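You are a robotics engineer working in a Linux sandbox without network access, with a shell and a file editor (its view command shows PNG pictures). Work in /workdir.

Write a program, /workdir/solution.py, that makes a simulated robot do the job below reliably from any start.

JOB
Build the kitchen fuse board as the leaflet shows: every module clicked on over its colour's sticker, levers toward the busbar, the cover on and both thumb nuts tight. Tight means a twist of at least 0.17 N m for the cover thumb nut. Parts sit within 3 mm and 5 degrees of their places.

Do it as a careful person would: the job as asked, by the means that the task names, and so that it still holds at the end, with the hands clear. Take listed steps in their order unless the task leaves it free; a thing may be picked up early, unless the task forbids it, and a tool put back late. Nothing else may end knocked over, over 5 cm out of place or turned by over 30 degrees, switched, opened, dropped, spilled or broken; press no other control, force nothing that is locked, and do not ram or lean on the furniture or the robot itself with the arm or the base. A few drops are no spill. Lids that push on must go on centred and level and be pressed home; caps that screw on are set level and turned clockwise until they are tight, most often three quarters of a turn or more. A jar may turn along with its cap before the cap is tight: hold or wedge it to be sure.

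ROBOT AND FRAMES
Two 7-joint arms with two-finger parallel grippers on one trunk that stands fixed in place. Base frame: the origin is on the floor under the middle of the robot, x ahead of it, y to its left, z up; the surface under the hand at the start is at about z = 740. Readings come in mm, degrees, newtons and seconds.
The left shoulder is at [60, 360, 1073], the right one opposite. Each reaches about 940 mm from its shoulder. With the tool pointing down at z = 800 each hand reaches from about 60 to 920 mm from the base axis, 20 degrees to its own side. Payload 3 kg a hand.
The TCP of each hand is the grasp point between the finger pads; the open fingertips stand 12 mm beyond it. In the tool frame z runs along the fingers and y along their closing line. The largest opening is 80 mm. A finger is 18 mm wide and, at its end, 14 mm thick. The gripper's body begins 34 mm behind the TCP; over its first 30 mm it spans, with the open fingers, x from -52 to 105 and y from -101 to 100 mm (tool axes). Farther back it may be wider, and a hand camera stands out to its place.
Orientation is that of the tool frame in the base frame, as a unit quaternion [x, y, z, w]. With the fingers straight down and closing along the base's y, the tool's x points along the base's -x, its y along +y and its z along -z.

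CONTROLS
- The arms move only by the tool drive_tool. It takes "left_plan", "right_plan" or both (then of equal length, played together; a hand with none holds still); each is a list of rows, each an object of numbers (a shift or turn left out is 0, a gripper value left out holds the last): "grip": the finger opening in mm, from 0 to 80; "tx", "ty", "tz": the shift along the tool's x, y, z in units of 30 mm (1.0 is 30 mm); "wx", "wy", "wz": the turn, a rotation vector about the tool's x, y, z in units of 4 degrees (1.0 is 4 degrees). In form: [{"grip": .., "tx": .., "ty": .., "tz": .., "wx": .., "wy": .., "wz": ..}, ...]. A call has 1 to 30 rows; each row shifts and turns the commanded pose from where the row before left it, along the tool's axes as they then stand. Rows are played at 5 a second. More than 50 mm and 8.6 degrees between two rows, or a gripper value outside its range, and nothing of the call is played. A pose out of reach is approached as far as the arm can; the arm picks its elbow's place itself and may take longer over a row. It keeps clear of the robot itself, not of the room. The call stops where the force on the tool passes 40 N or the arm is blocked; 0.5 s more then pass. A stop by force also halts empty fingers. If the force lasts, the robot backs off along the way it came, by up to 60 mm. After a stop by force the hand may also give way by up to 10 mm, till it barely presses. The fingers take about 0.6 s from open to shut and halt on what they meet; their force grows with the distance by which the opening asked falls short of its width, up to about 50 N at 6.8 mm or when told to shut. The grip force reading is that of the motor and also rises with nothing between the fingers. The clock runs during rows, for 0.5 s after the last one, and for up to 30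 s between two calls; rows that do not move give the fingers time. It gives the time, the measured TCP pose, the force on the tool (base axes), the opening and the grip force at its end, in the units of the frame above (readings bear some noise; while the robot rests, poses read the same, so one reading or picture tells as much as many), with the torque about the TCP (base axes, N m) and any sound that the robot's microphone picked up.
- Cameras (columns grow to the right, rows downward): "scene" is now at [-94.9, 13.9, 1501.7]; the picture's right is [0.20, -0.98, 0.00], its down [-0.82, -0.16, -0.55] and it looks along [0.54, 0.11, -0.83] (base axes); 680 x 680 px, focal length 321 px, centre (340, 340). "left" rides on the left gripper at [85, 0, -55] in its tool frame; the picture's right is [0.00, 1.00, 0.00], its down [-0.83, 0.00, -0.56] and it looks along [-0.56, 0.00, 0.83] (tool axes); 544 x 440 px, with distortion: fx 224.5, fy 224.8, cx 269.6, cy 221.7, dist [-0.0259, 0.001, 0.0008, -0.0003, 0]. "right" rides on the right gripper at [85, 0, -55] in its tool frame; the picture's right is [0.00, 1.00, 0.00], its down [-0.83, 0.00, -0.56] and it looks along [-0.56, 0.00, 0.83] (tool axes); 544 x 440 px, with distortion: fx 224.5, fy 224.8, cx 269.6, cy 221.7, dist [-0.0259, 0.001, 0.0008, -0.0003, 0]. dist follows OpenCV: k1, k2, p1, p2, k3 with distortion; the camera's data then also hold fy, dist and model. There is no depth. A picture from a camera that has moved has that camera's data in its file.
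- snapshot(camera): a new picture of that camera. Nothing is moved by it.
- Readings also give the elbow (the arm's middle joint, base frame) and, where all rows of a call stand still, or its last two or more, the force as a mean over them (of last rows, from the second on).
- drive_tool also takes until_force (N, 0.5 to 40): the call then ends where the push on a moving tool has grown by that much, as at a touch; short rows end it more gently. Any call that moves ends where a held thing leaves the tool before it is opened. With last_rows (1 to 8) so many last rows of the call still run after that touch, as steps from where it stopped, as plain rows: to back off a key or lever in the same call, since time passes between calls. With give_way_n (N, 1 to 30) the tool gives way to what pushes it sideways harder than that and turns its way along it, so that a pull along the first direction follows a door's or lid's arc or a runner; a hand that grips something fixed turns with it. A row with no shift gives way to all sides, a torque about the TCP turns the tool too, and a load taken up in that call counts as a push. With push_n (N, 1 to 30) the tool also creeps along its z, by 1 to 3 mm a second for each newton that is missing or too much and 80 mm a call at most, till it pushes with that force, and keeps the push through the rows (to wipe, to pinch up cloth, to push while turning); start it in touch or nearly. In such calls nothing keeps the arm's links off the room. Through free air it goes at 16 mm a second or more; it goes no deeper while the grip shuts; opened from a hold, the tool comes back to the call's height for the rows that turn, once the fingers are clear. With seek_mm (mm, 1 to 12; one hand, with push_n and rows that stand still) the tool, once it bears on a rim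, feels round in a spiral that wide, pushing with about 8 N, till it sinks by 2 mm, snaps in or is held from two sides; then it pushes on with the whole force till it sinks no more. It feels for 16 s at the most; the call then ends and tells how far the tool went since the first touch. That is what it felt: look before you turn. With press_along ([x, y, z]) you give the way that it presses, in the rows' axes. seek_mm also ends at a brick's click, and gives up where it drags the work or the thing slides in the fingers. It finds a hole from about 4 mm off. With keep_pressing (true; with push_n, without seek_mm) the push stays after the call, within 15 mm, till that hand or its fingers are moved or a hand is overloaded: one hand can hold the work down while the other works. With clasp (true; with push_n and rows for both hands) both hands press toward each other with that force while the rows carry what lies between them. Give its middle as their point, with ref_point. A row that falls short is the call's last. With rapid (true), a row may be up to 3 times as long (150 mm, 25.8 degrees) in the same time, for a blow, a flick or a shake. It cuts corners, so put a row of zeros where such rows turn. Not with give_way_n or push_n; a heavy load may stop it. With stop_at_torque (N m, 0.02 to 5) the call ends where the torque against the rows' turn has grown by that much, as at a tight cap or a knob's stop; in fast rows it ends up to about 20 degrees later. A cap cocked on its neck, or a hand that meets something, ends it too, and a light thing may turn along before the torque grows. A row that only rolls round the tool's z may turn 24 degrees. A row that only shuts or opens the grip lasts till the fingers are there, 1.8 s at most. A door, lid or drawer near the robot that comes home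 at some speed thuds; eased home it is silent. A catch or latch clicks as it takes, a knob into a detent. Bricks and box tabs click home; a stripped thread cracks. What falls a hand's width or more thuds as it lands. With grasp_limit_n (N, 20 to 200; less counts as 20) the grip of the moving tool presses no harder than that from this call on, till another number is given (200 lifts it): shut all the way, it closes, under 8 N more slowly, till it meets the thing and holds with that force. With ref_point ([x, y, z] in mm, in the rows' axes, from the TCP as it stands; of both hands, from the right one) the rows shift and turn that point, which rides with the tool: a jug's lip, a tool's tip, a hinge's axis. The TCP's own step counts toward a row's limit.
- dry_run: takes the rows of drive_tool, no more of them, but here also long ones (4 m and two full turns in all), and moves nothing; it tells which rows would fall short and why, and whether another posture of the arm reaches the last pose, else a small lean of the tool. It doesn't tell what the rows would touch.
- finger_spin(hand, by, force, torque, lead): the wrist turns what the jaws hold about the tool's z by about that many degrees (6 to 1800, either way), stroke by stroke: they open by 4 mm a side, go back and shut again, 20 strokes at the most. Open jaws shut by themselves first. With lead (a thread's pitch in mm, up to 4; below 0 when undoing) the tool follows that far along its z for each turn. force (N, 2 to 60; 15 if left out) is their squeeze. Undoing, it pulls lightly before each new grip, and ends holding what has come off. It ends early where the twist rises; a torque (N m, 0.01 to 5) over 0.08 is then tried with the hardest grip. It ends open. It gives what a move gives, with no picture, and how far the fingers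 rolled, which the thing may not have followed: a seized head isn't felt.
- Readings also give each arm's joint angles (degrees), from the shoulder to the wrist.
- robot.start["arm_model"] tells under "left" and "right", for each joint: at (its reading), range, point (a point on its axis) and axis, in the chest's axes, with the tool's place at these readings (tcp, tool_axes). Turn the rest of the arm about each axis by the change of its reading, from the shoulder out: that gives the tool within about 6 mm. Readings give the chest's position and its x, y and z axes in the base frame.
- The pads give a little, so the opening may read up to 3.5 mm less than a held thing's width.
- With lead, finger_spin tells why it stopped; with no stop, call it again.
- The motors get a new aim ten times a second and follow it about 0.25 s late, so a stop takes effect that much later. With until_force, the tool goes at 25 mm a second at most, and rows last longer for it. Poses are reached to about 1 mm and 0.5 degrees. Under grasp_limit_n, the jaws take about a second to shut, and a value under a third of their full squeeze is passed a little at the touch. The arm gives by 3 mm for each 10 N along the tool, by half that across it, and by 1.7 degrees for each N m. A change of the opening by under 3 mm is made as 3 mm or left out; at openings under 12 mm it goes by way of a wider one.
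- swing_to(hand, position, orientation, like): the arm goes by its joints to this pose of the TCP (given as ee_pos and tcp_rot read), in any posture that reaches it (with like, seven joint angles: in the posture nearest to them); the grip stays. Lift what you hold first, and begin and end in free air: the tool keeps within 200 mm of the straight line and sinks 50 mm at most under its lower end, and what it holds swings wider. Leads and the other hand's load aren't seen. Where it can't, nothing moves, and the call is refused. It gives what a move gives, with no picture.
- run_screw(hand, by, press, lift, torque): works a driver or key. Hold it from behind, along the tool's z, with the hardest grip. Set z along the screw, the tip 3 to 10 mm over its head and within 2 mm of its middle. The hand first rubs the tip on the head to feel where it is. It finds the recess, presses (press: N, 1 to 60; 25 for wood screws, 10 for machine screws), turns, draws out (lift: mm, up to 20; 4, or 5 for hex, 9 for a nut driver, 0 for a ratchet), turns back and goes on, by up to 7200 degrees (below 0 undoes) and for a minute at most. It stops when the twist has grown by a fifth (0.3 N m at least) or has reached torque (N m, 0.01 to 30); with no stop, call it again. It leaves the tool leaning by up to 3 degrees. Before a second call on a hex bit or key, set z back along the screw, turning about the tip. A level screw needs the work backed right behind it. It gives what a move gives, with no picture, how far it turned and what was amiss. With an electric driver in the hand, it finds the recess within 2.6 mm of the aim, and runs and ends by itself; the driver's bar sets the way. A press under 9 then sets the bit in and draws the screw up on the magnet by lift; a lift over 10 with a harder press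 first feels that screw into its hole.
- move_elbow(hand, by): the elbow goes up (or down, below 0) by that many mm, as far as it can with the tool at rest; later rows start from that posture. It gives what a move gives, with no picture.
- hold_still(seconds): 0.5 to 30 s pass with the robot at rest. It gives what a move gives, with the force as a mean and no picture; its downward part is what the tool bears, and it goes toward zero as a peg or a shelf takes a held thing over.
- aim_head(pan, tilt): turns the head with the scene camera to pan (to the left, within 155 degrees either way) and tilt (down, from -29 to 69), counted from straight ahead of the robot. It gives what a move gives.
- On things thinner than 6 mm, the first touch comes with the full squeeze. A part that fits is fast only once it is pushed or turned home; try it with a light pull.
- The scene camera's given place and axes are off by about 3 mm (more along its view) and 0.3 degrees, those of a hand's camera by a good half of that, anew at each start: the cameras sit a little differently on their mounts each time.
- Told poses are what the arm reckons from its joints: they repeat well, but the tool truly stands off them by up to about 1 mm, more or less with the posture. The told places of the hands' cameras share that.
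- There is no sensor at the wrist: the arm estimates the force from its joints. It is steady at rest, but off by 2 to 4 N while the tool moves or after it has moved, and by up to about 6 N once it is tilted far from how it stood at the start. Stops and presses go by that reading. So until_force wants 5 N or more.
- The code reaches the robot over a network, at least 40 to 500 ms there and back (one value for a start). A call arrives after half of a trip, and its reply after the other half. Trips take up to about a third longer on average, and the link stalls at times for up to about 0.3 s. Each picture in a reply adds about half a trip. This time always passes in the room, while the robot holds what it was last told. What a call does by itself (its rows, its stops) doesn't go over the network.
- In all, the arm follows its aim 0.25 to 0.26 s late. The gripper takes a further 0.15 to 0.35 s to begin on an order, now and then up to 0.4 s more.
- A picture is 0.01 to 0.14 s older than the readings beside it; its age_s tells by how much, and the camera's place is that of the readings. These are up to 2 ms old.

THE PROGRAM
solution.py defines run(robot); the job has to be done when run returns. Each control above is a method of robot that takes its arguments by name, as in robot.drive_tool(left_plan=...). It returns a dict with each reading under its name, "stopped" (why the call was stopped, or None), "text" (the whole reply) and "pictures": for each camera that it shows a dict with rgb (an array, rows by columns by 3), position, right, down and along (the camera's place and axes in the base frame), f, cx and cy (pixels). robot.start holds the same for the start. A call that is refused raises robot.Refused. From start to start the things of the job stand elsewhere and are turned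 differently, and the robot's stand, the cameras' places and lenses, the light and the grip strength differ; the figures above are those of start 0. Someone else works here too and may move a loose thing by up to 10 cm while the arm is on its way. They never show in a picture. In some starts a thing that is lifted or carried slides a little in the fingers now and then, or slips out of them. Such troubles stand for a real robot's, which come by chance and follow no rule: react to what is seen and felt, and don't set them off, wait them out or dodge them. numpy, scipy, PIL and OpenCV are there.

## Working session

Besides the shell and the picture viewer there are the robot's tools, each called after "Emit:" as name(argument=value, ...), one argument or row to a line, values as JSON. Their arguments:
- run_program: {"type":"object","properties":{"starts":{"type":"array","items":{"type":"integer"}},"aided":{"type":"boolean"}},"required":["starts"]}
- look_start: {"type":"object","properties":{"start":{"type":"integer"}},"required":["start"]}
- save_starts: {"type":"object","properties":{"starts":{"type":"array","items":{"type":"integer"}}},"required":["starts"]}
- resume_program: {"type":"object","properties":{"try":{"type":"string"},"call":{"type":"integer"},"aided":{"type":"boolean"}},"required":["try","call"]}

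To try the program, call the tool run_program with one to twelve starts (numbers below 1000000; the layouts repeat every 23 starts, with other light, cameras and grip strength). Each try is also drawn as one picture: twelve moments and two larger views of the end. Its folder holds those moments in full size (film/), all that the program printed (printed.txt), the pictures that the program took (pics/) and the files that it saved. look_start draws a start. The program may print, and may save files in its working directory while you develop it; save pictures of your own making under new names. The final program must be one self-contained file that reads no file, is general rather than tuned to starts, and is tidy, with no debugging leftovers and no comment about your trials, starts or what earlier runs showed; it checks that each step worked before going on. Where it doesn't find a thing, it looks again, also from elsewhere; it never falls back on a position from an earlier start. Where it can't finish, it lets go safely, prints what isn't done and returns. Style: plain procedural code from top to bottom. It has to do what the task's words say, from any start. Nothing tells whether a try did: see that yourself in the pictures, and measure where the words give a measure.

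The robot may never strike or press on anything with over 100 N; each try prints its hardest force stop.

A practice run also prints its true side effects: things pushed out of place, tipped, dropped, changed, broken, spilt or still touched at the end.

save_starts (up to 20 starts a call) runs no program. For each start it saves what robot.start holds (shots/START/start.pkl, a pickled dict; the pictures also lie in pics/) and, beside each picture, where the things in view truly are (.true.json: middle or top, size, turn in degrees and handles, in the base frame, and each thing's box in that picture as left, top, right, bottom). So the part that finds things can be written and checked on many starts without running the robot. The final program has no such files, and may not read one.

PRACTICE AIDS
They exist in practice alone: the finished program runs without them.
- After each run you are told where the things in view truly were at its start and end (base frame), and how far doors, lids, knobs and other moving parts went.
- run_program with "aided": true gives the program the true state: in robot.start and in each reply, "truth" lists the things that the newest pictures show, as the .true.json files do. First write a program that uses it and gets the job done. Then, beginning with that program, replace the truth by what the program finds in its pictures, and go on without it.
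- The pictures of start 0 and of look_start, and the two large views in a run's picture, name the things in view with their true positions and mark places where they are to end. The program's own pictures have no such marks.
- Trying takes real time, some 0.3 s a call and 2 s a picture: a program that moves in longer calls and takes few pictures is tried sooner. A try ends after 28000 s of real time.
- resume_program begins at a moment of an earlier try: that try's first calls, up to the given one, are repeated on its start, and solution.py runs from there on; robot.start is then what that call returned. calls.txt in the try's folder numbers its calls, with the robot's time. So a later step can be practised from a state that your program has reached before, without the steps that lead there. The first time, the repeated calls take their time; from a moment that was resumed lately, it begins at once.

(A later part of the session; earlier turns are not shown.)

View /workdir/view/a.png

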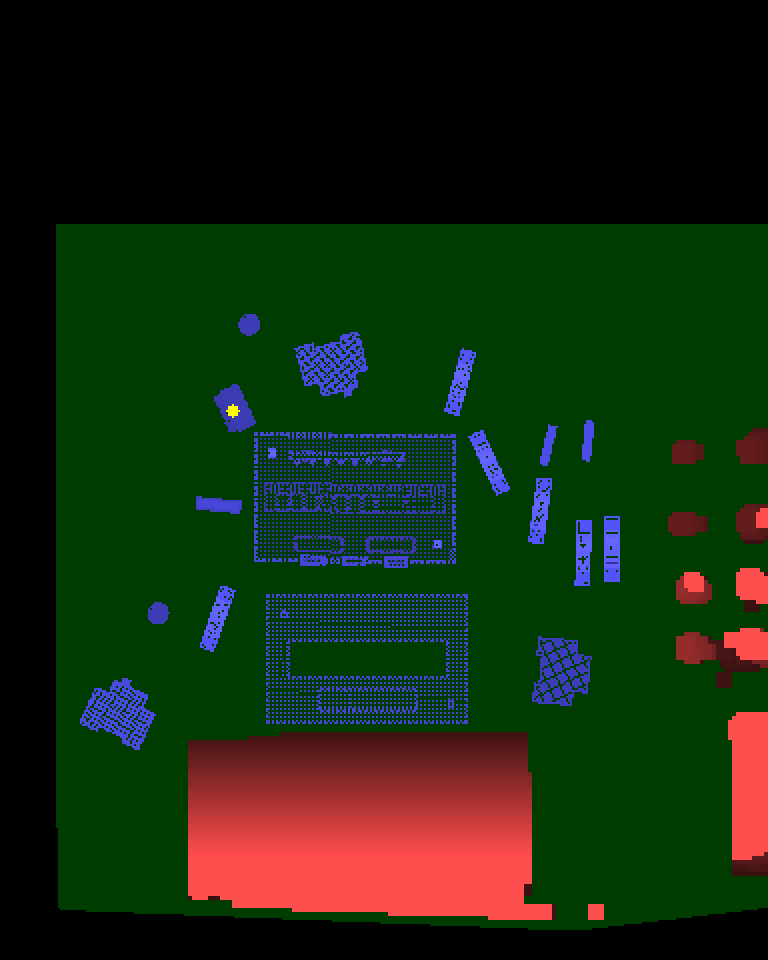

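```bash
cd /workdir && ls runs/035_start71/ | head -80 | tr '\n' ' '; ls runs/035_start71/film; tail -5 runs/035_start71/printed.txt; cat src/20_models.py
```

```text
calls.txt film film.png fits.pkl i0032.png i0034.png i0044.png i0050.png i0078.png i0082.png i0084.png i0096.png i0102.png i0127.png i0131.png i0133.png i0143.png i0149.png i0174.png i0180.png i0182.png i0193.png i0201.png i0221.png i0227.png i0229.png i0240.png i0250.png i0252.png i0342.png i0344.png i0355.png i0367.png i0369.png log.txt pics printed.txt solution.py state0026.pkl state0078.pkl state0127.pkl state0174.pkl state0221.pkl state0265.pkl state0380.pkl state0422.pkl state0466.pkl state0510.pkl survey.pkl survey0307.pkl survey0336.pkl survey0422.pkl survey0466.pkl survey0510.pkl survey0554.pkl trace.txt 00_0s.png
01_55s.png
02_80s.png
03_120s.png
04_149s.png
05_186s.png
06_232s.png
07_290s.png
08_365s.png
09_549s.png
10_720s.png
11_849s.png
510 neutral bar failed
survey 554  
neutral bar NO PLAN
554 neutral bar failed
Not done: neutral bar, earth bar, red module, yellow module, dark module, purple module, blue module, orange module, pink module, green module, white module, end stop, end stop, cover, nut, nut

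# ---------------------------------------------------------------- what the things look like
# Each thing is a set of coloured blocks in its own frame: z up from its foot, as it stands in the board.

def block(x, y, z, colour='white'):
    """A span is (from, to), or a half width about zero."""
    spans = [sorted(span) if isinstance(span, tuple) else (-span, span) for span in (x, y, z)]
    return np.array(spans, float).T, COLOURS.index(colour)


def about(middle, half):
    return middle - half, middle + half


def case_blocks():
    blocks = [block(125, 80, (0, 3)), block(125, (-80, -77), (0, 30)), block(125, (77, 80), (0, 10)),
              block(112.3, 17.5, (3, 11.3), 'grey')]
    blocks += [block(about(x, 1.5), 80, (0, 30)) for x in (-123.5, 123.5)]
    blocks += [block(span, (77, 80), (0, 30)) for span in ((-125, -64), (-40, -12), (12, 40), (64, 125))]
    blocks += [block(about(x, units * 9 - 1.5), (-4.9, 17.35), (11, 11.6), colour) for colour, x, units in RAIL]
    blocks += [block(about(x, 6.9), (-13.4, -8.45), (11, 11.6), 'dark') for x in range(-100, 101, 25)]
    for side in (1, -1):
        for x, y in SOCKETS.values():
            blocks += [block(about(x, 27.4), about(y + side * 8.7, 1), (3, 9.4), 'dark'),
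                       block(about(x + side * 29, 1.3), about(y, 7.6), (3, 9.4), 'dark')]
        blocks += [block(about(BUSBAR[0] + side * 50, 5.7), about(BUSBAR[1] + y, 1), (3, 14), 'dark') for y in (-5.25, 5.25)]
        blocks.append(block(about(BUSBAR[0] + side * 72, 1.25), about(BUSBAR[1], 4.7), (3, 11.9), 'dark'))
    for x, y in STUDS:
        blocks += [block(about(x, 4.5), about(y, 4.5), (3, 55), 'yellow'), block(about(x, 2.7), about(y, 2.7), (55, 72), 'grey')]
    return blocks


def module_blocks(colour, units):
    half = units * 9 - 0.5
    blocks = [block(half, 40, (6, 48)), block(half, (18, 40), (0, 6)), block(half, (-40, -18), (0, 6)),
              block(half, 22.5, (48, 66))]
    if colour != 'white':
        blocks += [block(half - 2, (-12.8, -5), (66, 73.7), colour), block(half - 0.6, (15.1, 21.2), (66, 66.3), colour),
                   block(half - 1.6, (-5, 2.8), (66, 66.3), 'dark')]
    return blocks


def bar_blocks(colour):
    return [block(6.9, 27, (0, 22), colour), block(4, 24, (22, 31), 'yellow'),
            *(block(2, about(y, 2), (31, 32.8), 'grey') for y in range(-20, 21, 8))]


def kind_blocks():
    kinds = {colour + ' module': module_blocks(colour, units) for colour, _, units in RAIL}
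    kinds['case'] = case_blocks()
    kinds['cover'] = [block(125, (23, 80), (0, 28)), block(125, (-80, -23), (0, 28)), block((99.6, 125), 23, (0, 28)),
                      block((-125, -99.6), 23, (0, 28)), block(62, (38, 66), (28, 28.3), 'yellow')]
    kinds['grommet'] = [block(5.8, 11.5, (3, GROMMET), 'dark'), *(block(about(x, 1.8), 14.7, (0, GROMMET), 'dark') for x in (4, -4))]
    kinds['busbar'] = [block(69.9, 3.65, (0, 27), 'yellow')]
    kinds['busbar'] += [block(about(x, 2.4), (3.65, 12.25), (22.8, 24), 'orange') for x in range(-64, 63, 18)]
    kinds['earth bar'], kinds['neutral bar'] = bar_blocks('green'), bar_blocks('blue')
    kinds['end stop'] = [block(4.5, 24, (6, 38), 'grey')] + [block(4.5, span, (0, 6), 'grey') for span in ((18, 24), (-24, -18))]
    kinds['nut'] = [block(x, y, (0, 16), 'dark') for x, y in ((11, 4.6), (8.4, 8.4), (4.6, 11))]
    kinds['nut'] += [block(x, y, (16, 16.3), 'yellow') for x, y in ((3, (2.8, 4.6)), (3, (-4.6, -2.8)), ((2.8, 4.6), 3), ((-4.6, -2.8), 3))]
    return kinds


def holder(points, boxes):
    """For each point the last box that holds it, or -1."""
    inside = ((points[:, None] > boxes[:, 0]) & (points[:, None] < boxes[:, 1])).all(2)
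    return np.where(inside.any(1), len(boxes) - 1 - inside[:, ::-1].argmax(1), -1)


def spread(low, high, spacing):
    count = max(1, int(round((high - low) / spacing)))
    return low + (np.arange(count) + 0.5) / count * (high - low)


def edge_samples(boxes, colours, spacing):
    """Points on the edges that show, and the edges' directions."""
    points, axes = [], []
    for box in boxes:
        for axis in np.flatnonzero(box[1] - box[0] > 1.9):
            spans = [spread(box[0, k] + 0.5, box[1, k] - 0.5, spacing) if k == axis else box[:, k] for k in range(3)]
            points.append(np.stack(np.meshgrid(*spans), -1).reshape(-1, 3))
            axes += [axis] * len(points[-1])
    points, axes, unit = np.concatenate(points), np.array(axes), np.eye(3)
    around = np.stack([holder(points + 0.1 * (a * unit[axes - 1] + b * unit[axes - 2]), boxes)
                       for a in (1, -1) for b in (1, -1)], 1)
    shows = (around >= 0).sum(1) % 2 == 1
    shows |= (around < 0).any(1) & (np.diff(np.sort(np.append(colours, -1)[around], 1)) > 0).all(1, where=[False, True, True])
    return points[shows], unit[axes[shows]]


def face_samples(boxes, colours, spacing):
    """Points on the outer faces, with their normals and colours."""
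    points, normals, paints = [], [], []
    for box, colour in zip(boxes, colours):
        for axis in range(3):
            for end in (0, 1):
                spans = [box[end:end + 1, k] if k == axis else spread(box[0, k], box[1, k], spacing) for k in range(3)]
                grid = np.stack(np.meshgrid(*spans), -1).reshape(-1, 3)
                normal = np.eye(3)[axis] * (2 * end - 1)
                grid = grid[holder(grid + 0.1 * normal, boxes) < 0]
                if np.delete(box[1] - box[0], axis).min() > 1:
                    points += list(grid)
                    normals += [normal] * len(grid)
                    paints += [colour] * len(grid)
    return np.array(points), np.array(normals), np.array(paints)


def rings_of(kind):
    """The round edges of a thing, all level: x, y, z and radius."""
    if kind.endswith('module') and kind != 'white module':
        return [(x, y, 48.1, 4) for x in ((-9, 9) if kind in ('red module', 'yellow module') else (0,)) for y in (-31, 31)]
    return {'cover': [(x, y, 28.1, 3.5) for x, y in STUDS],
            'nut': [(0, 0, 16, 12.4), (0, 0, 4, 12.4), (0, 0, 16.3, 4.5), (0, 0, 16.3, 3)]}.get(kind, [])


def ring_samples(x, y, z, radius):
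    turn = np.linspace(0, 2 * np.pi, int(3 * radius) + 6, endpoint=False)
    return np.c_[x + radius * np.cos(turn), y + radius * np.sin(turn), z + 0 * turn], np.c_[-np.sin(turn), np.cos(turn), 0 * turn]


def build_model(kind, blocks):
    boxes, colours = np.array([box for box, _ in blocks]), np.array([colour for _, colour in blocks])
    size = np.ptp(boxes.reshape(-1, 3), axis=0).max()
    spacing = 5.0 if size > 200 else 3.0 if size > 60 else 2.0
    straight = [] if kind == 'nut' else [edge_samples(boxes, colours, 0.8 * spacing)]
    edges, directions = (np.concatenate(part) for part in zip(*straight, *(ring_samples(*ring) for ring in rings_of(kind))))
    faces, normals, paints = face_samples(boxes, colours, spacing)
    MODELS[kind] = {'boxes': boxes, 'colours': colours, 'edges': edges, 'directions': directions, 'faces': faces, 'normals': normals,
                    'paints': paints, 'middle': (edges.min(0) + edges.max(0)) / 2, 'radius': np.linalg.norm(np.ptp(edges, axis=0)) / 2}


def add_to_case(kind, seat):
    """From now on the thing counts as a part of the case."""
    case, part = MODELS['case'], MODELS[kind]
    build_model('case', [*zip(case['boxes'], case['colours']), *zip(np.sort(apply(seat, part['boxes']), 1), part['colours'])])


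@lru_cache(maxsize=200)
def finger_boxes(gap):
    steps = ((9.1, 14.3, (-6, 12)), (9.3, 18, (-10, -6)), (9.6, 21, (-15, -10)), (10, 24, (-20, -15)), (10.3, 25.5, (-25, -20)),
             (10.5, 26.5, (-36, -25)))
    return np.array([block(half, (side * gap / 2, side * (gap / 2 + thick)), z)[0] for side in (1, -1) for half, thick, z in steps])


@lru_cache
def body_boxes():
    """The gripper's body, its camera and the wrist in the tool frame."""
    spans = ((19, 102, (-46, -34)), ((-52, 33), 102, (-75, -45)), (33, 102, (-100, -75)), ((72, 96), 17, (-84, -50)),
             ((30, 115), 17, (-92, -66)), (48, 48, (-150, -100)))
    return np.array([block(*span)[0] for span in spans])


def passage(points, directions, boxes):
    """Where the rays from the points enter and leave each box, in multiples of their length."""
    directions = np.where(abs(directions) < 1e-6, 1e-6, directions).astype(np.float32)
    enter, leave = np.float32(0), np.float32(np.inf)
    for k in range(3):
        low, high = ((boxes[:, end, k] - points[:, k, None]).astype(np.float32) / directions[..., k, None] for end in (0, 1))
        enter, leave = np.maximum(enter, np.minimum(low, high)), np.minimum(leave, np.maximum(low, high))
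    return enter, leave


def crosses(points, directions, boxes, reach=1.0):
    """Whether the rays from the points meet any of the boxes within reach times their length."""
    enter, leave = passage(points, directions, boxes)
    return (enter < np.minimum(leave, reach)).any(1)


def grown(boxes, margin):
    return boxes + np.array([-margin, margin])[:, None]


def corners(boxes):
    return boxes[..., np.arange(8)[:, None] >> [0, 1, 2] & 1, [0, 1, 2]].reshape(-1, 3)
```

```bash
cd /workdir && cat tools/lg.sh; for s in 60 61 62 63 64 65 66 67 68 69 70 71; do echo "== $s: $(grep -E 'failed|stuck' runs/035_start$s/printed.txt | tr '\n' ';')"; done; W=170 tools/lg.sh 035_start63 490 700 'travel|fit|seen|load' | head -70
```

```text
#!/bin/bash
# lg.sh RUN FROM TO [pattern to drop]: compact log between two calls
awk -v a=$2 -v b=$3 '{n=substr($1,2)+0; if(n>=a&&n<=b)print}' /workdir/runs/$1/log.txt | grep -v -E "${4:-travel|checkpoint|push \[}" | sed -E 's/ +/ /g; s/\[ /[/g; s/ \]/]/g; s/-0\.([] ])/0\1/g; s/([0-9])\.([] ])/\1\2/g; s/ [0-9]+s\]/]/; s/stopped in row [0-9]+ \((left|right) hand\): //; s/the force on the tool passed its limit/LIMIT/; s/\(the readings are from after the stop\)//; s/drive_tool //' | cut -c1-${W:-190}
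== 60: 276 neutral bar failed;649 purple module failed;1062 end stop failed;
== 61: 476 yellow module failed;
== 62: 402 earth bar failed;634 dark module failed;696 dark module failed;1318 nut failed;
== 63: 35 grommet failed;526 yellow module failed;589 yellow module failed;654 yellow module failed;
== 64: 35 grommet failed;865 white module failed;920 white module failed;
== 65: 495 dark module failed;734 orange module failed;
== 66: 331 earth bar failed;
== 67: 247 neutral bar failed;631 dark module failed;
== 68: 
== 69: 130 grommet failed;
== 70: 
== 71: 265 neutral bar failed;380 neutral bar failed;422 neutral bar failed;466 neutral bar failed;510 neutral bar failed;554 neutral bar failed;
[494] ## lowered 0.0 off [0.4 0.4 1.6] turn [-0.1 0.3 0.1] F [-0.2 -2.1 -3.4] op 44.6
[495] push [2.1 0.1 -3.6] z 0.0
[496] push [0.8 -0.5 0.3] z -0.8
[497] push [0.3 -1.3 5.1] z -0.8
[498] push [0.1 -1 9.6] z -0.9
[499] push [-1 -1.8 14] z -0.9
[500] push [-0.9 -1.3 18.6] z -1.0
[501] ! ['heard: snap']
[501] push [-1.5 -2.4 21.6] z -2.0
[502] ## pressed off [0 -0.1 -0.4] turn [-0.1 0 0.1] F [1.7 -2.6 -3.5] op 44.6
[505] seated [0.9 -0.1 -0.6] [0.1 -0.9 0]
[505] checkpoint yellow module cpu 180
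[505] === yellow module [305.3 -49 758.1] left site 0 [13 0 67] y-171 p50 > y180 p-40 slack 14 worth 22 to [362.5 285]
[521] gripped 44.6 of 45.0 off [0.3 0.2 -0.1]
[523] ! swing_to ['stopped (left hand): the held thing left the tool']
[524] put back 0.0
[526] checkpoint yellow module cpu 181
[568] survey: cover [566 -156] up 0.61; case [561 98] up 0.32; yellow module [368 70] (0, -90, 0) 0.42; pink module [853 -25] up 0.42; blue module [410 -130] up 0.41; ora
[568] === yellow module [368.4 70.4 757.6] left site 0 [13 0 67] y-159 p50 > y180 p-40 slack 14 worth 22 to [362.5 285]
[582] gripped 44.6 of 45.0 off [0 -0.5 -0.5]
[584] ! swing_to ['it found no way there; nothing moved']
[584] swing refused [58.8 12.4 2.3 149.2 -82.7 50 -23.9] [9.9 7.9 0 142.3 6.8 69.5 -174.7] 65 False
[586] ! ['the held thing left the tool']
[587] put back 0.0
[589] checkpoint yellow module cpu 222
[633] survey: cover [566 -156] up 0.61; case [561 98] up 0.36; pink module [853 -25] up 0.40; orange module [690 -11] up 0.38; purple module [895 -19] up 0.36; yellow mod
[633] === yellow module [371.2 311.9 776.6] right site 0 [0 0 64.5] y5 p0 > y94 p0 slack 14 worth 20 SEAT
[649] gripped 44.6 of 45.0 off [0.5 0.3 0.1]
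[651] ! swing_to ['stopped (right hand): the held thing left the tool']
[652] put back 0.0
[654] checkpoint yellow module cpu 256
[696] survey: cover [566 -156] up 0.57; case [561 99] up 0.34; yellow module [429 265] up 0.43; pink module [853 -25] up 0.41; orange module [690 -11] up 0.38; green modu
[696] === yellow module [428.6 265.1 777.7] right site 0 [0 0 64.5] y25 p0 > y93 p0 slack 14 worth 20 SEAT
```

```bash
cd /workdir && cat src/85_insert.py
```

```text
# ---------------------------------------------------------------- putting things into the case

def see_case(view, hiding):
    """Corrects the case's pose from the view, in which that thing hides a part of it; False if the case is not there."""
    case = JOB['case']
    around = [hiding, *nearby(centre_of(case), others_than(case, hiding), 200)]
    fitted = fit(case, [view], np.array([3, 3, 0.8, 0.15, 0.15, 2]), around, blurs=(4, 3, 2, 1.5, 1, 0.7, 0.7))
    log_fit('case', view, case, fitted, around, [])  #dev
    if fitted['sharpness'] < 0.27:
        return False
    case['pose'], JOB['case as seen'] = level(fitted), fitted['pose']
    return True


def sight(refine):
    """Looks at load and case together; False if one of them is gone."""
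    if load_gone():
        return False
    view = look(JOB['hand'])
    see_load(view, refine)
    return see_case(view, held())


def tool_for(pose):
    """The tool's pose that brings the load to that pose in the case."""
    return JOB['case as seen'] @ pose @ JOB['load']['grasp']


def bring_over(seat):
    """Brings the load by sight to just above where it begins to enter its seat, on a way that keeps off its neighbours."""
    hand, kind = JOB['hand'], JOB['load']['kind']
    place, least, height = aside(kind, seat, 3), ENTRY.get(kind, 6) + 4, HOVER - 3
    wide = frame((2 * outward(seat), 2.5, 0)) @ place if on_rail(kind) else place
    JOB['case as seen'] = JOB['case']['pose']
    if not travel(hand, tool_for(raised(wide, HOVER))):
        return False
    for _ in range(3):
        if not sight(True) or not settle(hand, tool_for(raised(wide, height)), 1):
            break
        height = lower(hand, tool_for(wide), least, 9)
        if height < least + 2:
            return sight(False) and settle(hand, tool_for(raised(place, least)), 0.4)
        note('blocked', height)  #dev
        height += 15
        move(hand, raised(tool_now(hand), 15))
    return False


def enter_rail(seat):
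    """Lets the load down astride the rail, feeling for it if need be; True if it got there."""
    hand, kind = JOB['hand'], JOB['load']['kind']
    for shift in (0, 0.8, -0.8, 1.6, -1.6, 2.4, -2.4):
        goal = tool_for(aside(kind, frame((0, shift, 0)) @ seat, 3))
        if shift:
            settle(hand, raised(goal, 9), 0.4)
        height = lower(hand, goal, 1.5)
        rep('lowered %.1f' % shift, goal)  #dev
        if height < 3.5:
            return True
    return False


def click_on(seat):
    """Slides the load along the rail to its place and presses; True once it snaps on."""
    hand, along = JOB['hand'], JOB['case']['pose'][:3, 0]
    for place in (aside(JOB['load']['kind'], seat, GAP), *(frame((outward(seat) * gap, 0, 0)) @ seat for gap in (0, 1.6, -1))):
        shift = along @ (tool_for(place) - tool_now(hand))[:3, 3]
        if 'snap' in JOB['sounds'] or load_gone() or not move(hand, frame(along * shift) @ tool_now(hand), step=1):
            break
        press(hand, PRESS)
        rep('pressed', tool_for(seat))  #dev
    return 'snap' in JOB['sounds']


def seek(hand, width):
    """Feels round in a spiral for a way down."""
    call('drive_tool', **{hand + '_plan': [{}] * 3}, push_n=9, seek_mm=width, press_along=(-tool_now(hand)[2, :3]).tolist())


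def enter_socket(seat):
    """Lets the load down into its seat, feeling for it if need be; True if it went in. A nut has to rest on its thread."""
    hand, kind = JOB['hand'], JOB['load']['kind']
    goal, lowest = tool_for(seat), 1 if kind == 'nut' else LET_GO.get(kind, 0)
    inside = (lowest + ENTRY[kind]) / 2 + 3 * (kind == 'nut')
    if lower(hand, goal, lowest) > inside:
        rep('lowered', goal)  #dev
        seek(hand, 3)
    rep('entered', goal)  #dev
    x, y, height = (tool_now(hand) - goal)[:3, 3]
    return height <= inside and (kind != 'nut' or height > 4 and np.hypot(x, y) < 4)


def hang_cover(seat):
    """Brings the cover down until the finger in its window is just above the modules, from where it is to sink onto the studs."""
    hand, goal = JOB['hand'], tool_for(seat)
    least = MODULE_TOP + 1.5 + FINGERTIP - (seat @ JOB['load']['grasp'])[2, 3]
    settle(hand, raised(goal, max(least, lower(hand, goal, least))), 0.35)
    rep('hung', goal)  #dev
    return not load_gone()


def poke(hand, point, most):
    """Presses on that point of the case with the shut fingertips; gives the height over it at which they bear."""
    tool = tool_now(hand)
    tip = apply(tool, [(-np.clip(100 * tool[2, 0], -9, 9), 0, FINGERTIP)])[0]
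    goal = frame(apply(JOB['case as seen'], [point])[0] - tip) @ tool
    set_grip(hand, 0)
    settle(hand, raised(goal, 25))
    height = lower(hand, goal, -4)
    if height > -3:
        press(hand, most)
    rep('poked from %.1f' % height, goal)  #dev
    height = tool_now(hand)[2, 3] - goal[2, 3]
    move(hand, raised(goal, 40))
    return height


def press_neighbours(seat):
    """Presses on the modules next to the seat until each that was heard to come off has snapped on again."""
    done = [x for colour, x, _ in RAIL if x <= seat[0, 3] or all(kind != colour + ' module' for kind, _ in JOB['to do'])]
    for x in sorted(done, key=lambda x: abs(x - seat[0, 3] + 1))[:3]:
        if JOB['sounds'].count('snap') <= JOB['sounds'].count('pop'):
            poke(JOB['hand'], (x, 12, MODULE_TOP), PRESS)
    return JOB['sounds'].count('snap') > JOB['sounds'].count('pop')


def seen_in_place(thing, seat, fast):
    """Looks at a thing that has been put in, twice if in doubt, and notes where it is. One felt to be fast has the benefit of the doubt."""
    hand, case = JOB['hand'], JOB['case']
    for _ in range(2):
        view = look(hand)
        see_case(view, dict(thing, pose=case['pose'] @ seat))
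        place = JOB['case as seen'] @ seat
        fitted = fit(dict(thing, pose=place), [view], np.full(6, 2.0), [case])
        miss, thing['pose'] = np.linalg.inv(place) @ fitted['pose'], fitted['pose']
        log_fit('after', view, dict(thing, pose=place), fitted, [case], [])  #dev
        note('   seated', miss[:3, 3], rotation_vector(miss))  #dev
        near = (abs(miss[:3, 3]) < (3, 3, 5 if thing['kind'] == 'nut' else 3.5)).all() and np.linalg.norm(rotation_vector(miss)) < 5
        if fitted['samples'] < 20 or near and fitted['sharpness'] > 0.18:
            return True
        move(hand, raised(tool_now(hand), 25))
    return fast and fitted['sharpness'] < 0.4


def cover_on_case(thing, seat):
    """The pose, in the case, at which the cover is seen to lie on it, or None."""
    view, case, shifts = look(JOB['hand']), JOB['case'], np.arange(-15, 15.1, 1.5)
    see_case(view, dict(thing, pose=case['pose'] @ raised(seat, 8)))
    place = JOB['case as seen'] @ seat
    starts = [raised(place, height) for height in (0, 8, 17)]
    starts += likely_poses(dict(thing, pose=starts[2]), view, [case], case['pose'][:3, :3], (shifts, shifts, [0], [0], [0], shifts / 2), 3)
    fits = [fit(dict(thing, pose=pose), [view], np.array([2, 2, 3, 3, 2, 1]), [case], axes=case['pose'][:3, :3]) for pose in starts]
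    fitted = max(fits, key=lambda fitted: fitted['sharpness'])
    log_fit('cover', view, dict(thing, pose=place), fitted, [case], [fitted['sharpness'] for fitted in fits])  #dev
    return np.linalg.inv(JOB['case as seen']) @ fitted['pose'] if fitted['sharpness'] > 0.3 else None


def press_cover(thing, seat, yaw):
    """Bears on the cover at both sides of its window, and slides it into line if it has caught on the modules; True once it is down."""
    hand, bearing_on = JOB['hand'], hand_pose((0, 0, COVER + FINGERTIP), yaw)
    set_grip(hand, 70)
    for _ in range(5):
        lies = cover_on_case(thing, seat) if travel(hand, JOB['case']['pose'] @ raised(seat, 75) @ bearing_on) else None
        if lies is None:
            break
        thing['pose'] = JOB['case']['pose'] @ lies
        note('   cover lies', lies[:3, 3] - seat[:3, 3], rotation_vector(lies))  #dev
        start, goal = (JOB['case as seen'] @ pose @ bearing_on for pose in (flat(*lies[:2, 3], seat[2, 3], rotation_vector(lies)[2]), seat))
        settle(hand, raised(start, 35))
        height = lower(hand, start, -4, 8)
        rep('bears', goal)  #dev
        if height > 3:
            drive(hand, line(tool_now(hand), raised(goal, height), 0.7), push_n=8)
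            rep('slid', goal)  #dev
            seek(hand, 3)
            rep('sought', goal)  #dev
        height = tool_now(hand)[2, 3] - goal[2, 3]
        move(hand, raised(tool_now(hand), 60))
        if abs(height) <= 3:
            return True
    return False


def roll(hand, by, step, **options):
    """Turns the tool clockwise about its own axis."""
    count = min(30, int(abs(by) / step) + 1)
    call('drive_tool', **{hand + '_plan': [{'wz': float(by / count / 4)}] * count}, **options)


def free_stroke(hand, centre):
    """The yaws at which the longest stroke at that place begins and ends."""
    points = around(obstacles(standing()), centre, 60)
    middle = bearing(hand, frame(centre)) + SIDE[hand] * (EASY_LOW[6] + EASY_HIGH[6]) / 2
    yaws = middle + np.arange(120, -121, -10)
    tools = np.array([hand_pose(centre, yaw) for yaw in yaws])
    free = (reach(hand, tools, points) > 0) & [clearance(tool, body_boxes(), points) >= 7 for tool in tools]
    runs = np.split(np.arange(len(yaws)), np.flatnonzero(np.diff(free)) + 1)
    longest = max(runs, key=lambda run: free[run].sum())
    return yaws[longest[0]], yaws[longest[-1]]


def wind_back(hand, goal):
    """Turns the open fingers back round the nut."""
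    roll(hand, -wrap(np.diff([yaw_pitch(pose)[0] for pose in line_to(hand, goal)])).sum(), 20)
    move(hand, goal)


def screw_on(centre, width):
    """Turns the nut down, stroke by stroke, and slowly once it resists; True when four strokes have been halted by its twist."""
    hand, turned, halted, firm = JOB['hand'], 0, False, 0
    first, last = free_stroke(hand, centre)
    note('stroke', first, last)  #dev
    for _ in range(70):
        wind_back(hand, hand_pose(centre, first))
        set_grip(hand, 0)
        gripped, slow, yaw = abs(opening(hand) - width) < 3.5, halted, yaw_pitch(tool_now(hand))[0]
        if gripped and slow:
            roll(hand, 50, 2, stop_at_torque=TWIST + 0.1)
        elif gripped:
            roll(hand, max(first - last, 30), 8, stop_at_torque=TWIST, **({'push_n': 5} if turned < 400 else {}))
        halted, pull = 'torque' in str(JOB['reply']['stopped']), force_now(hand)
        turned += (yaw - yaw_pitch(tool_now(hand))[0] + 20) % 360 - 20
        firm = firm + halted if halted or slow else 0
        set_grip(hand, width + 2 * RELEASE)
        note('   turned %d' % turned, 'pull', pull - force_now(hand), 'halted', halted, firm)  #dev
        centre = centre + np.append(np.clip(0.08 * (pull - force_now(hand))[:2], -1, 1), 0)
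        if firm == 4 or not gripped or turned > 3600:
            break
    return firm == 4


def put_in(seat):
    """Lets the load into its seat and presses it home if it is to snap in; True if that was felt or heard."""
    kind = JOB['load']['kind']
    if on_rail(kind):
        return enter_rail(seat) and click_on(seat)
    if kind == 'cover':
        return hang_cover(seat)
    if not enter_socket(seat):
        return False
    if kind.endswith('bar'):
        press(JOB['hand'], 25 if kind == 'busbar' else PRESS)
        rep('pressed', tool_for(seat))  #dev
    return 'snap' in JOB['sounds'] or not kind.endswith(' bar')


def bring_in(seat):
    """Tries up to three times to get the load into its seat."""
    for _ in range(3):
        if load_gone() or not bring_over(seat):
            break
        if put_in(seat):
            return True
        note('FAILED')  #dev
        move(JOB['hand'], raised(tool_now(JOB['hand']), HOVER))
    return False


def insert(thing, seat):
    """Puts the load into its seat, lets go, makes it fast and checks it; gives the outcome as carry_out does."""
    hand, kind, load, JOB['sounds'] = JOB['hand'], thing['kind'], JOB['load'], ''
    if not bring_in(seat) and not (kind == 'cover' and load_gone()):
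        return 'failed'
    middle = centre_of(held())
    let_go(load['width'] + RELEASE * {'nut': 2, 'cover': 3}.get(kind, 1))
    if kind == 'nut' and not screw_on(np.append(middle[:2], (JOB['case as seen'] @ seat)[2, 3] + NUT + 3), load['width']):
        return 'stuck'
    move(hand, raised(tool_now(hand), 45))
    if kind == 'cover' and not press_cover(thing, seat, yaw_pitch(load['grasp'])[0].round(-1)):
        return 'failed' if rests_flat(thing) else 'stuck'
    if kind == 'grommet':
        height = poke(hand, apply(seat, [(0, 0, GROMMET)])[0], 30)
        set_grip(hand, 40)
        if height > 1.7:  # only its grooved end lets it all the way down
            thing['pose'] = JOB['case']['pose'] @ raised(seat, GROMMET + height) @ frame(turn=TOP[0])
            return 'moved'
    if on_rail(kind) and not press_neighbours(seat):
        return 'stuck'
    loose = kind in ('grommet', 'busbar')
    if not seen_in_place(thing, seat, not loose):
        return 'moved' if loose else 'stuck'
    JOB['things'] = others_than(thing)
    add_to_case(kind, seat)
    return 'seated'
```

```bash
cd /workdir && for s in 60 61 62 63 64 65 66 67 69 71; do for c in $(grep -E 'failed' runs/035_start$s/printed.txt | cut -d' ' -f1); do echo "-- $s $c: $(W=110 tools/lg.sh 035_start$s $((c-9)) $c 'travel|checkpoint|push \[|survey' | grep -E '!|gripped|FAILED|blocked|put back|NO PLAN' | tr '\n' '|' | sed 's/the held thing left the tool/LEFT/; s/stopped (\(left\|right\) hand)//g' | cut -c1-220)"; done; done; cat src/40_arm.py
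```

```text
-- 60 276: 
-- 60 649: [647] gripped 47.0 of 45.0 off [-0.1 0 0.4]|
-- 60 1062: [1057] gripped 47.2 of 48.0 off [-0.2 0.3 0.7]|[1059] ! swing_to [': LEFT']|[1060] put back 0.0|
-- 61 476: [471] gripped 44.6 of 45.0 off [-0.2 0 0.1]|[473] ! swing_to [': LEFT']|[474] put back 0.0|
-- 62 402: [397] gripped 52.8 of 54.0 off [0.6 0 -0.4]|[399] ! swing_to [': LEFT']|[400] put back 0.0|
-- 62 634: [630] gripped 44.4 of 45.0 off [0.2 -0.1 0]|[631] ! ['LEFT']|[632] put back 0.0|
-- 62 696: [692] gripped 44.4 of 45.0 off [-0.2 -0.7 -0.3]|[693] ! ['LEFT']|[694] put back 0.0|
-- 62 1318: 
-- 63 35: 
-- 63 526: [521] gripped 44.6 of 45.0 off [0.3 0.2 -0.1]|[523] ! swing_to [': LEFT']|[524] put back 0.0|
-- 63 589: [582] gripped 44.6 of 45.0 off [0 -0.5 -0.5]|[584] ! swing_to ['it found no way there; nothing moved']|[586] ! ['LEFT']|[587] put back 0.0|
-- 63 654: [649] gripped 44.6 of 45.0 off [0.5 0.3 0.1]|[651] ! swing_to [': LEFT']|[652] put back 0.0|
-- 64 35: 
-- 64 865: 
-- 64 920: 
-- 65 495: [491] gripped 44.4 of 45.0 off [0.5 0 -0.3]|[492] ! ['LEFT']|[493] put back 0.0|
-- 65 734: [729] gripped 44.4 of 45.0 off [-0.2 0.5 0]|[731] ! swing_to [': LEFT']|[732] put back 0.0|
-- 66 331: 
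-- 67 247: [242] gripped 53.0 of 54.0 off [0 -0.5 -0.1]|[244] ! swing_to [': LEFT']|[245] put back 0.0|
-- 67 631: [626] gripped 44.3 of 45.0 off [-0.1 0.6 0]|[628] ! swing_to ['heard: thud', ': LEFT']|[629] put back 0.0|
-- 69 130: 
-- 71 265: [261] gripped 53.0 of 54.0 off [-0.3 -0.3 0.2]|[262] ! ['LEFT']|[263] put back 0.0|
-- 71 380: [375] gripped 53.0 of 54.0 off [0.4 0.2 -0.5]|[377] ! swing_to [': LEFT']|[378] put back 0.0|
-- 71 422: [422] === neutral bar NO PLAN|
-- 71 466: [466] === neutral bar NO PLAN|
-- 71 510: [510] === neutral bar NO PLAN|
-- 71 554: [554] === neutral bar NO PLAN|

# ---------------------------------------------------------------- arm kinematics

def forward(hand, joints):
    """Tool poses, joint axes and joint places for an array of joint readings."""
    model = JOB['arms'][hand]
    pose = np.tile(JOB['chest'], (len(joints), 1, 1))
    axes, places = [], []
    for k in range(7):
        axis, point = np.array(model['axis'][k]), np.array(model['point'][k])
        axes.append(pose[:, :3, :3] @ axis)
        places.append(pose[:, :3, :3] @ point + pose[:, :3, 3])
        step = np.tile(np.eye(4), (len(joints), 1, 1))
        turn = np.outer(joints[:, k] - model['at'][k], axis / np.linalg.norm(axis))
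        step[:, :3, :3] = Rotation.from_rotvec(turn, degrees=True).as_matrix()
        step[:, :3, 3] = point - step[:, :3, :3] @ point
        pose = pose @ step
    tool = np.eye(4)
    tool[:3, :3], tool[:3, 3] = np.array(model['tool_axes']).T, model['tcp']
    return pose @ tool, np.stack(axes, 1), np.stack(places, 1)


def bearing(hand, tool):
    offset = tool[..., :2, 3] - [SHOULDER[0], SIDE[hand] * SHOULDER[1]]
    return np.degrees(np.arctan2(offset[..., 1], offset[..., 0]))


def stretch(hand, tool):
    """How far from its shoulder the wrist has to be for the tool to have that pose."""
    offset = np.multiply(SHOULDER, (1, SIDE[hand], 1)) - apply(tool, [(0, 0, -207)])[0]
    along = offset @ tool[:3, 2]
    return np.hypot(along, np.sqrt(offset @ offset - along ** 2) - 88)


def inverse(hand, tools):
    """Elbow-up joint angles for an array of tool poses, and how easy each is (degrees to spare, below 0: out of reach)."""
    low, high = np.array(JOB['arms'][hand]['range']).T
    low, high = np.maximum(low, EASY_LOW), np.minimum(high, EASY_HIGH)
    azimuth, yaw = bearing(hand, tools), yaw_pitch(tools)[0]
    joints = np.tile([0.0, 25, 0, 105, 0, 50, 0], (len(tools), 1))
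    joints[:, 0] = -SIDE[hand] * azimuth
    middle = (low[6] + high[6]) / 2
    joints[:, 6] = middle + wrap(SIDE[hand] * (yaw - azimuth) - middle)
    for _ in range(25):
        pose, axes, places = forward(hand, joints)
        miss = np.c_[(tools[:, :3, 3] - pose[:, :3, 3]) / 300,
                     np.radians(rotation_vector(tools[:, :3, :3] @ np.swapaxes(pose[:, :3, :3], 1, 2)))]
        jacobian = np.concatenate([np.cross(axes, pose[:, None, :3, 3] - places) / 300, axes], 2)
        jacobian[:, 2] = 0
        normal = np.swapaxes(jacobian, 1, 2) @ jacobian + 0.002 * np.eye(6)
        step = np.degrees(jacobian @ np.linalg.solve(normal, miss[..., None]))[..., 0]
        joints = np.clip(joints + step * np.minimum(1, 20 / (abs(step).max(1, keepdims=True) + 1e-9)), low, high)
    spare = np.minimum(joints - low, high - joints).min(1)
    return joints, np.where(np.linalg.norm(miss, axis=1) < 0.005, spare, -1.0)


# ---------------------------------------------------------------- moving

def call(control, **arguments):
    try:
        JOB['reply'] = getattr(JOB['robot'], control)(**arguments)
    except JOB['robot'].Refused as refusal:
        JOB['reply'] = dict(JOB['reply'], stopped='refused', text=str(refusal))
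    JOB['sounds'] += ''.join(line for line in JOB['reply']['text'].splitlines() if line.startswith('heard'))
    log_call(control, arguments)  #dev


def tool_now(hand):
    pose = frame(JOB['reply'][hand + '_ee_pos'])
    pose[:3, :3] = Rotation.from_quat(JOB['reply'][hand + '_tcp_rot']).as_matrix()
    return pose


def joints_now(hand):
    return np.array(JOB['reply'][hand + '_joint angles'])


def opening(hand):
    return JOB['reply'][hand + '_opening']


def force_now(hand):
    return np.array(JOB['reply'][hand + '_contact_force'])


def rows_through(poses):
    rows = []
    for here, there in zip(poses, poses[1:]):
        step = np.linalg.inv(here) @ there
        values = np.r_[step[:3, 3] / 30, rotation_vector(step) / 4]
        rows.append(dict(zip(('tx', 'ty', 'tz', 'wx', 'wy', 'wz'), map(float, values))))
    return rows


def line(start, end, step=45.0, roll=None):
    """Poses along a straight line; roll is the turn about the vertical, where it is not the shortest."""
    if roll is None:
        roll = wrap(yaw_pitch(end)[0] - yaw_pitch(start)[0])
    rest = rotation_vector(np.linalg.inv(flat(0, 0, 0, roll) @ start) @ end)
    shift = end[:3, 3] - start[:3, 3]
    count = int(max(1, np.ceil(np.linalg.norm(shift) / step), np.ceil(np.hypot(roll, np.linalg.norm(rest)) / 8.0)))
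    poses = []
    for share in np.linspace(0, 1, count + 1):
        pose = flat(0, 0, 0, roll * share) @ start @ frame(turn=rest * share)
        pose[:3, 3] = start[:3, 3] + shift * share
        poses.append(pose)
    return poses


def drive(hand, poses, grip=None, **options):
    """Plays a path; True if it ran to its end."""
    rows = rows_through(poses)
    if grip is not None:
        rows[0]['grip'] = float(grip)
    for first in range(0, len(rows), 30):
        call('drive_tool', **{hand + '_plan': rows[first:first + 30]}, **options)
        if JOB['reply']['stopped'] or 'out of reach' in JOB['reply']['text']:
            return False
    return True


def move(hand, goal, step=45.0, **options):
    return drive(hand, line(tool_now(hand), goal, step), **options)


def set_grip(hand, width, **options):
    call('drive_tool', **{hand + '_plan': [{'grip': float(width)}]}, **options)


def settle(hand, goal, within=0.7):
    """Aims at the goal again until the tool stands there."""
    for _ in range(4):
        if not move(hand, goal):
            return False
        if np.linalg.norm(tool_now(hand)[:3, 3] - goal[:3, 3]) < within:
            break
    return True


def lower(hand, goal, least, touch=6):
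    """Lets the tool down to the least height over the goal, or until it bears; gives the height it got to."""
    rest, aim = force_now(hand)[2], tool_now(hand)[2, 3] - goal[2, 3]
    while aim > least and force_now(hand)[2] < rest + touch:
        step = max(4, 0.6 * (aim - least))
        aim = max(least, aim - step)
        if not move(hand, raised(goal, aim), step=min(5, step / 2), until_force=touch):
            break
    return tool_now(hand)[2, 3] - goal[2, 3]


def press(hand, most):
    """Pushes straight down, giving way sideways, until something snaps in or the force is reached; then eases off."""
    start, shift, snaps = tool_now(hand)[:3, 3], np.zeros(3), JOB['sounds'].count('snap')
    inward = -flat(0, 0, 0, bearing(hand, tool_now(hand)))[:2, 0]
    for _ in range(20):
        push = force_now(hand)
        note('     push', push, 'z %.1f' % (tool_now(hand)[2, 3] - start[2]))  #dev
        if push[2] > most or JOB['sounds'].count('snap') > snaps:
            break
        depth = np.clip((most - push[2]) / 2.5, 0.8, 2.5)
        step = np.append(0.2 * depth * inward * (push[2] > 3) + np.clip(0.08 * push[:2], -1, 1), -depth)
        if not move(hand, frame(step) @ tool_now(hand)):
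            return
        shift += step
    move(hand, frame(tool_now(hand)[:3, 3] - start - shift) @ tool_now(hand))


def swing(hand, goal, joints, straight):
    """Swings to the goal. Where the arm finds no way, it is led there in a straight line or along its joints' way."""
    quaternion = Rotation.from_matrix(goal[:3, :3]).as_quat()
    call('swing_to', hand=hand, position=goal[:3, 3].tolist(), orientation=quaternion.tolist(), like=joints.tolist())
    if JOB['reply']['stopped'] != 'refused':
        return not JOB['reply']['stopped']
    count = int(abs(joints - joints_now(hand)) @ [0.4, 0.4, 0.4, 0.3, 0.15, 0.15, 0.15]) + 2
    by_joints = forward(hand, np.linspace(joints_now(hand), joints, count))[0]
    note('swing refused', joints_now(hand), joints, count, straight)  #dev
    return drive(hand, line_to(hand, goal) if straight else by_joints) and move(hand, goal)


def line_to(hand, goal):
    """Poses along a straight line to the goal, turning the way that keeps the wrist within its range."""
    start, joints = tool_now(hand), inverse(hand, goal[None])[0][0]
    expected = SIDE[hand] * (joints[6] - joints_now(hand)[6]) + bearing(hand, goal) - bearing(hand, start)
    return line(start, goal, roll=expected + wrap(yaw_pitch(goal)[0] - yaw_pitch(start)[0] - expected))


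def move_both(goals):
    rows = {hand: rows_through(line_to(hand, goal)) for hand, goal in goals.items()}
    count = max(map(len, rows.values())) + 1
    rows = {hand: part + [{}] * (count - len(part)) for hand, part in rows.items()}
    for first in range(0, count, 30):
        call('drive_tool', **{hand + '_plan': part[first:first + 30] for hand, part in rows.items()})
```

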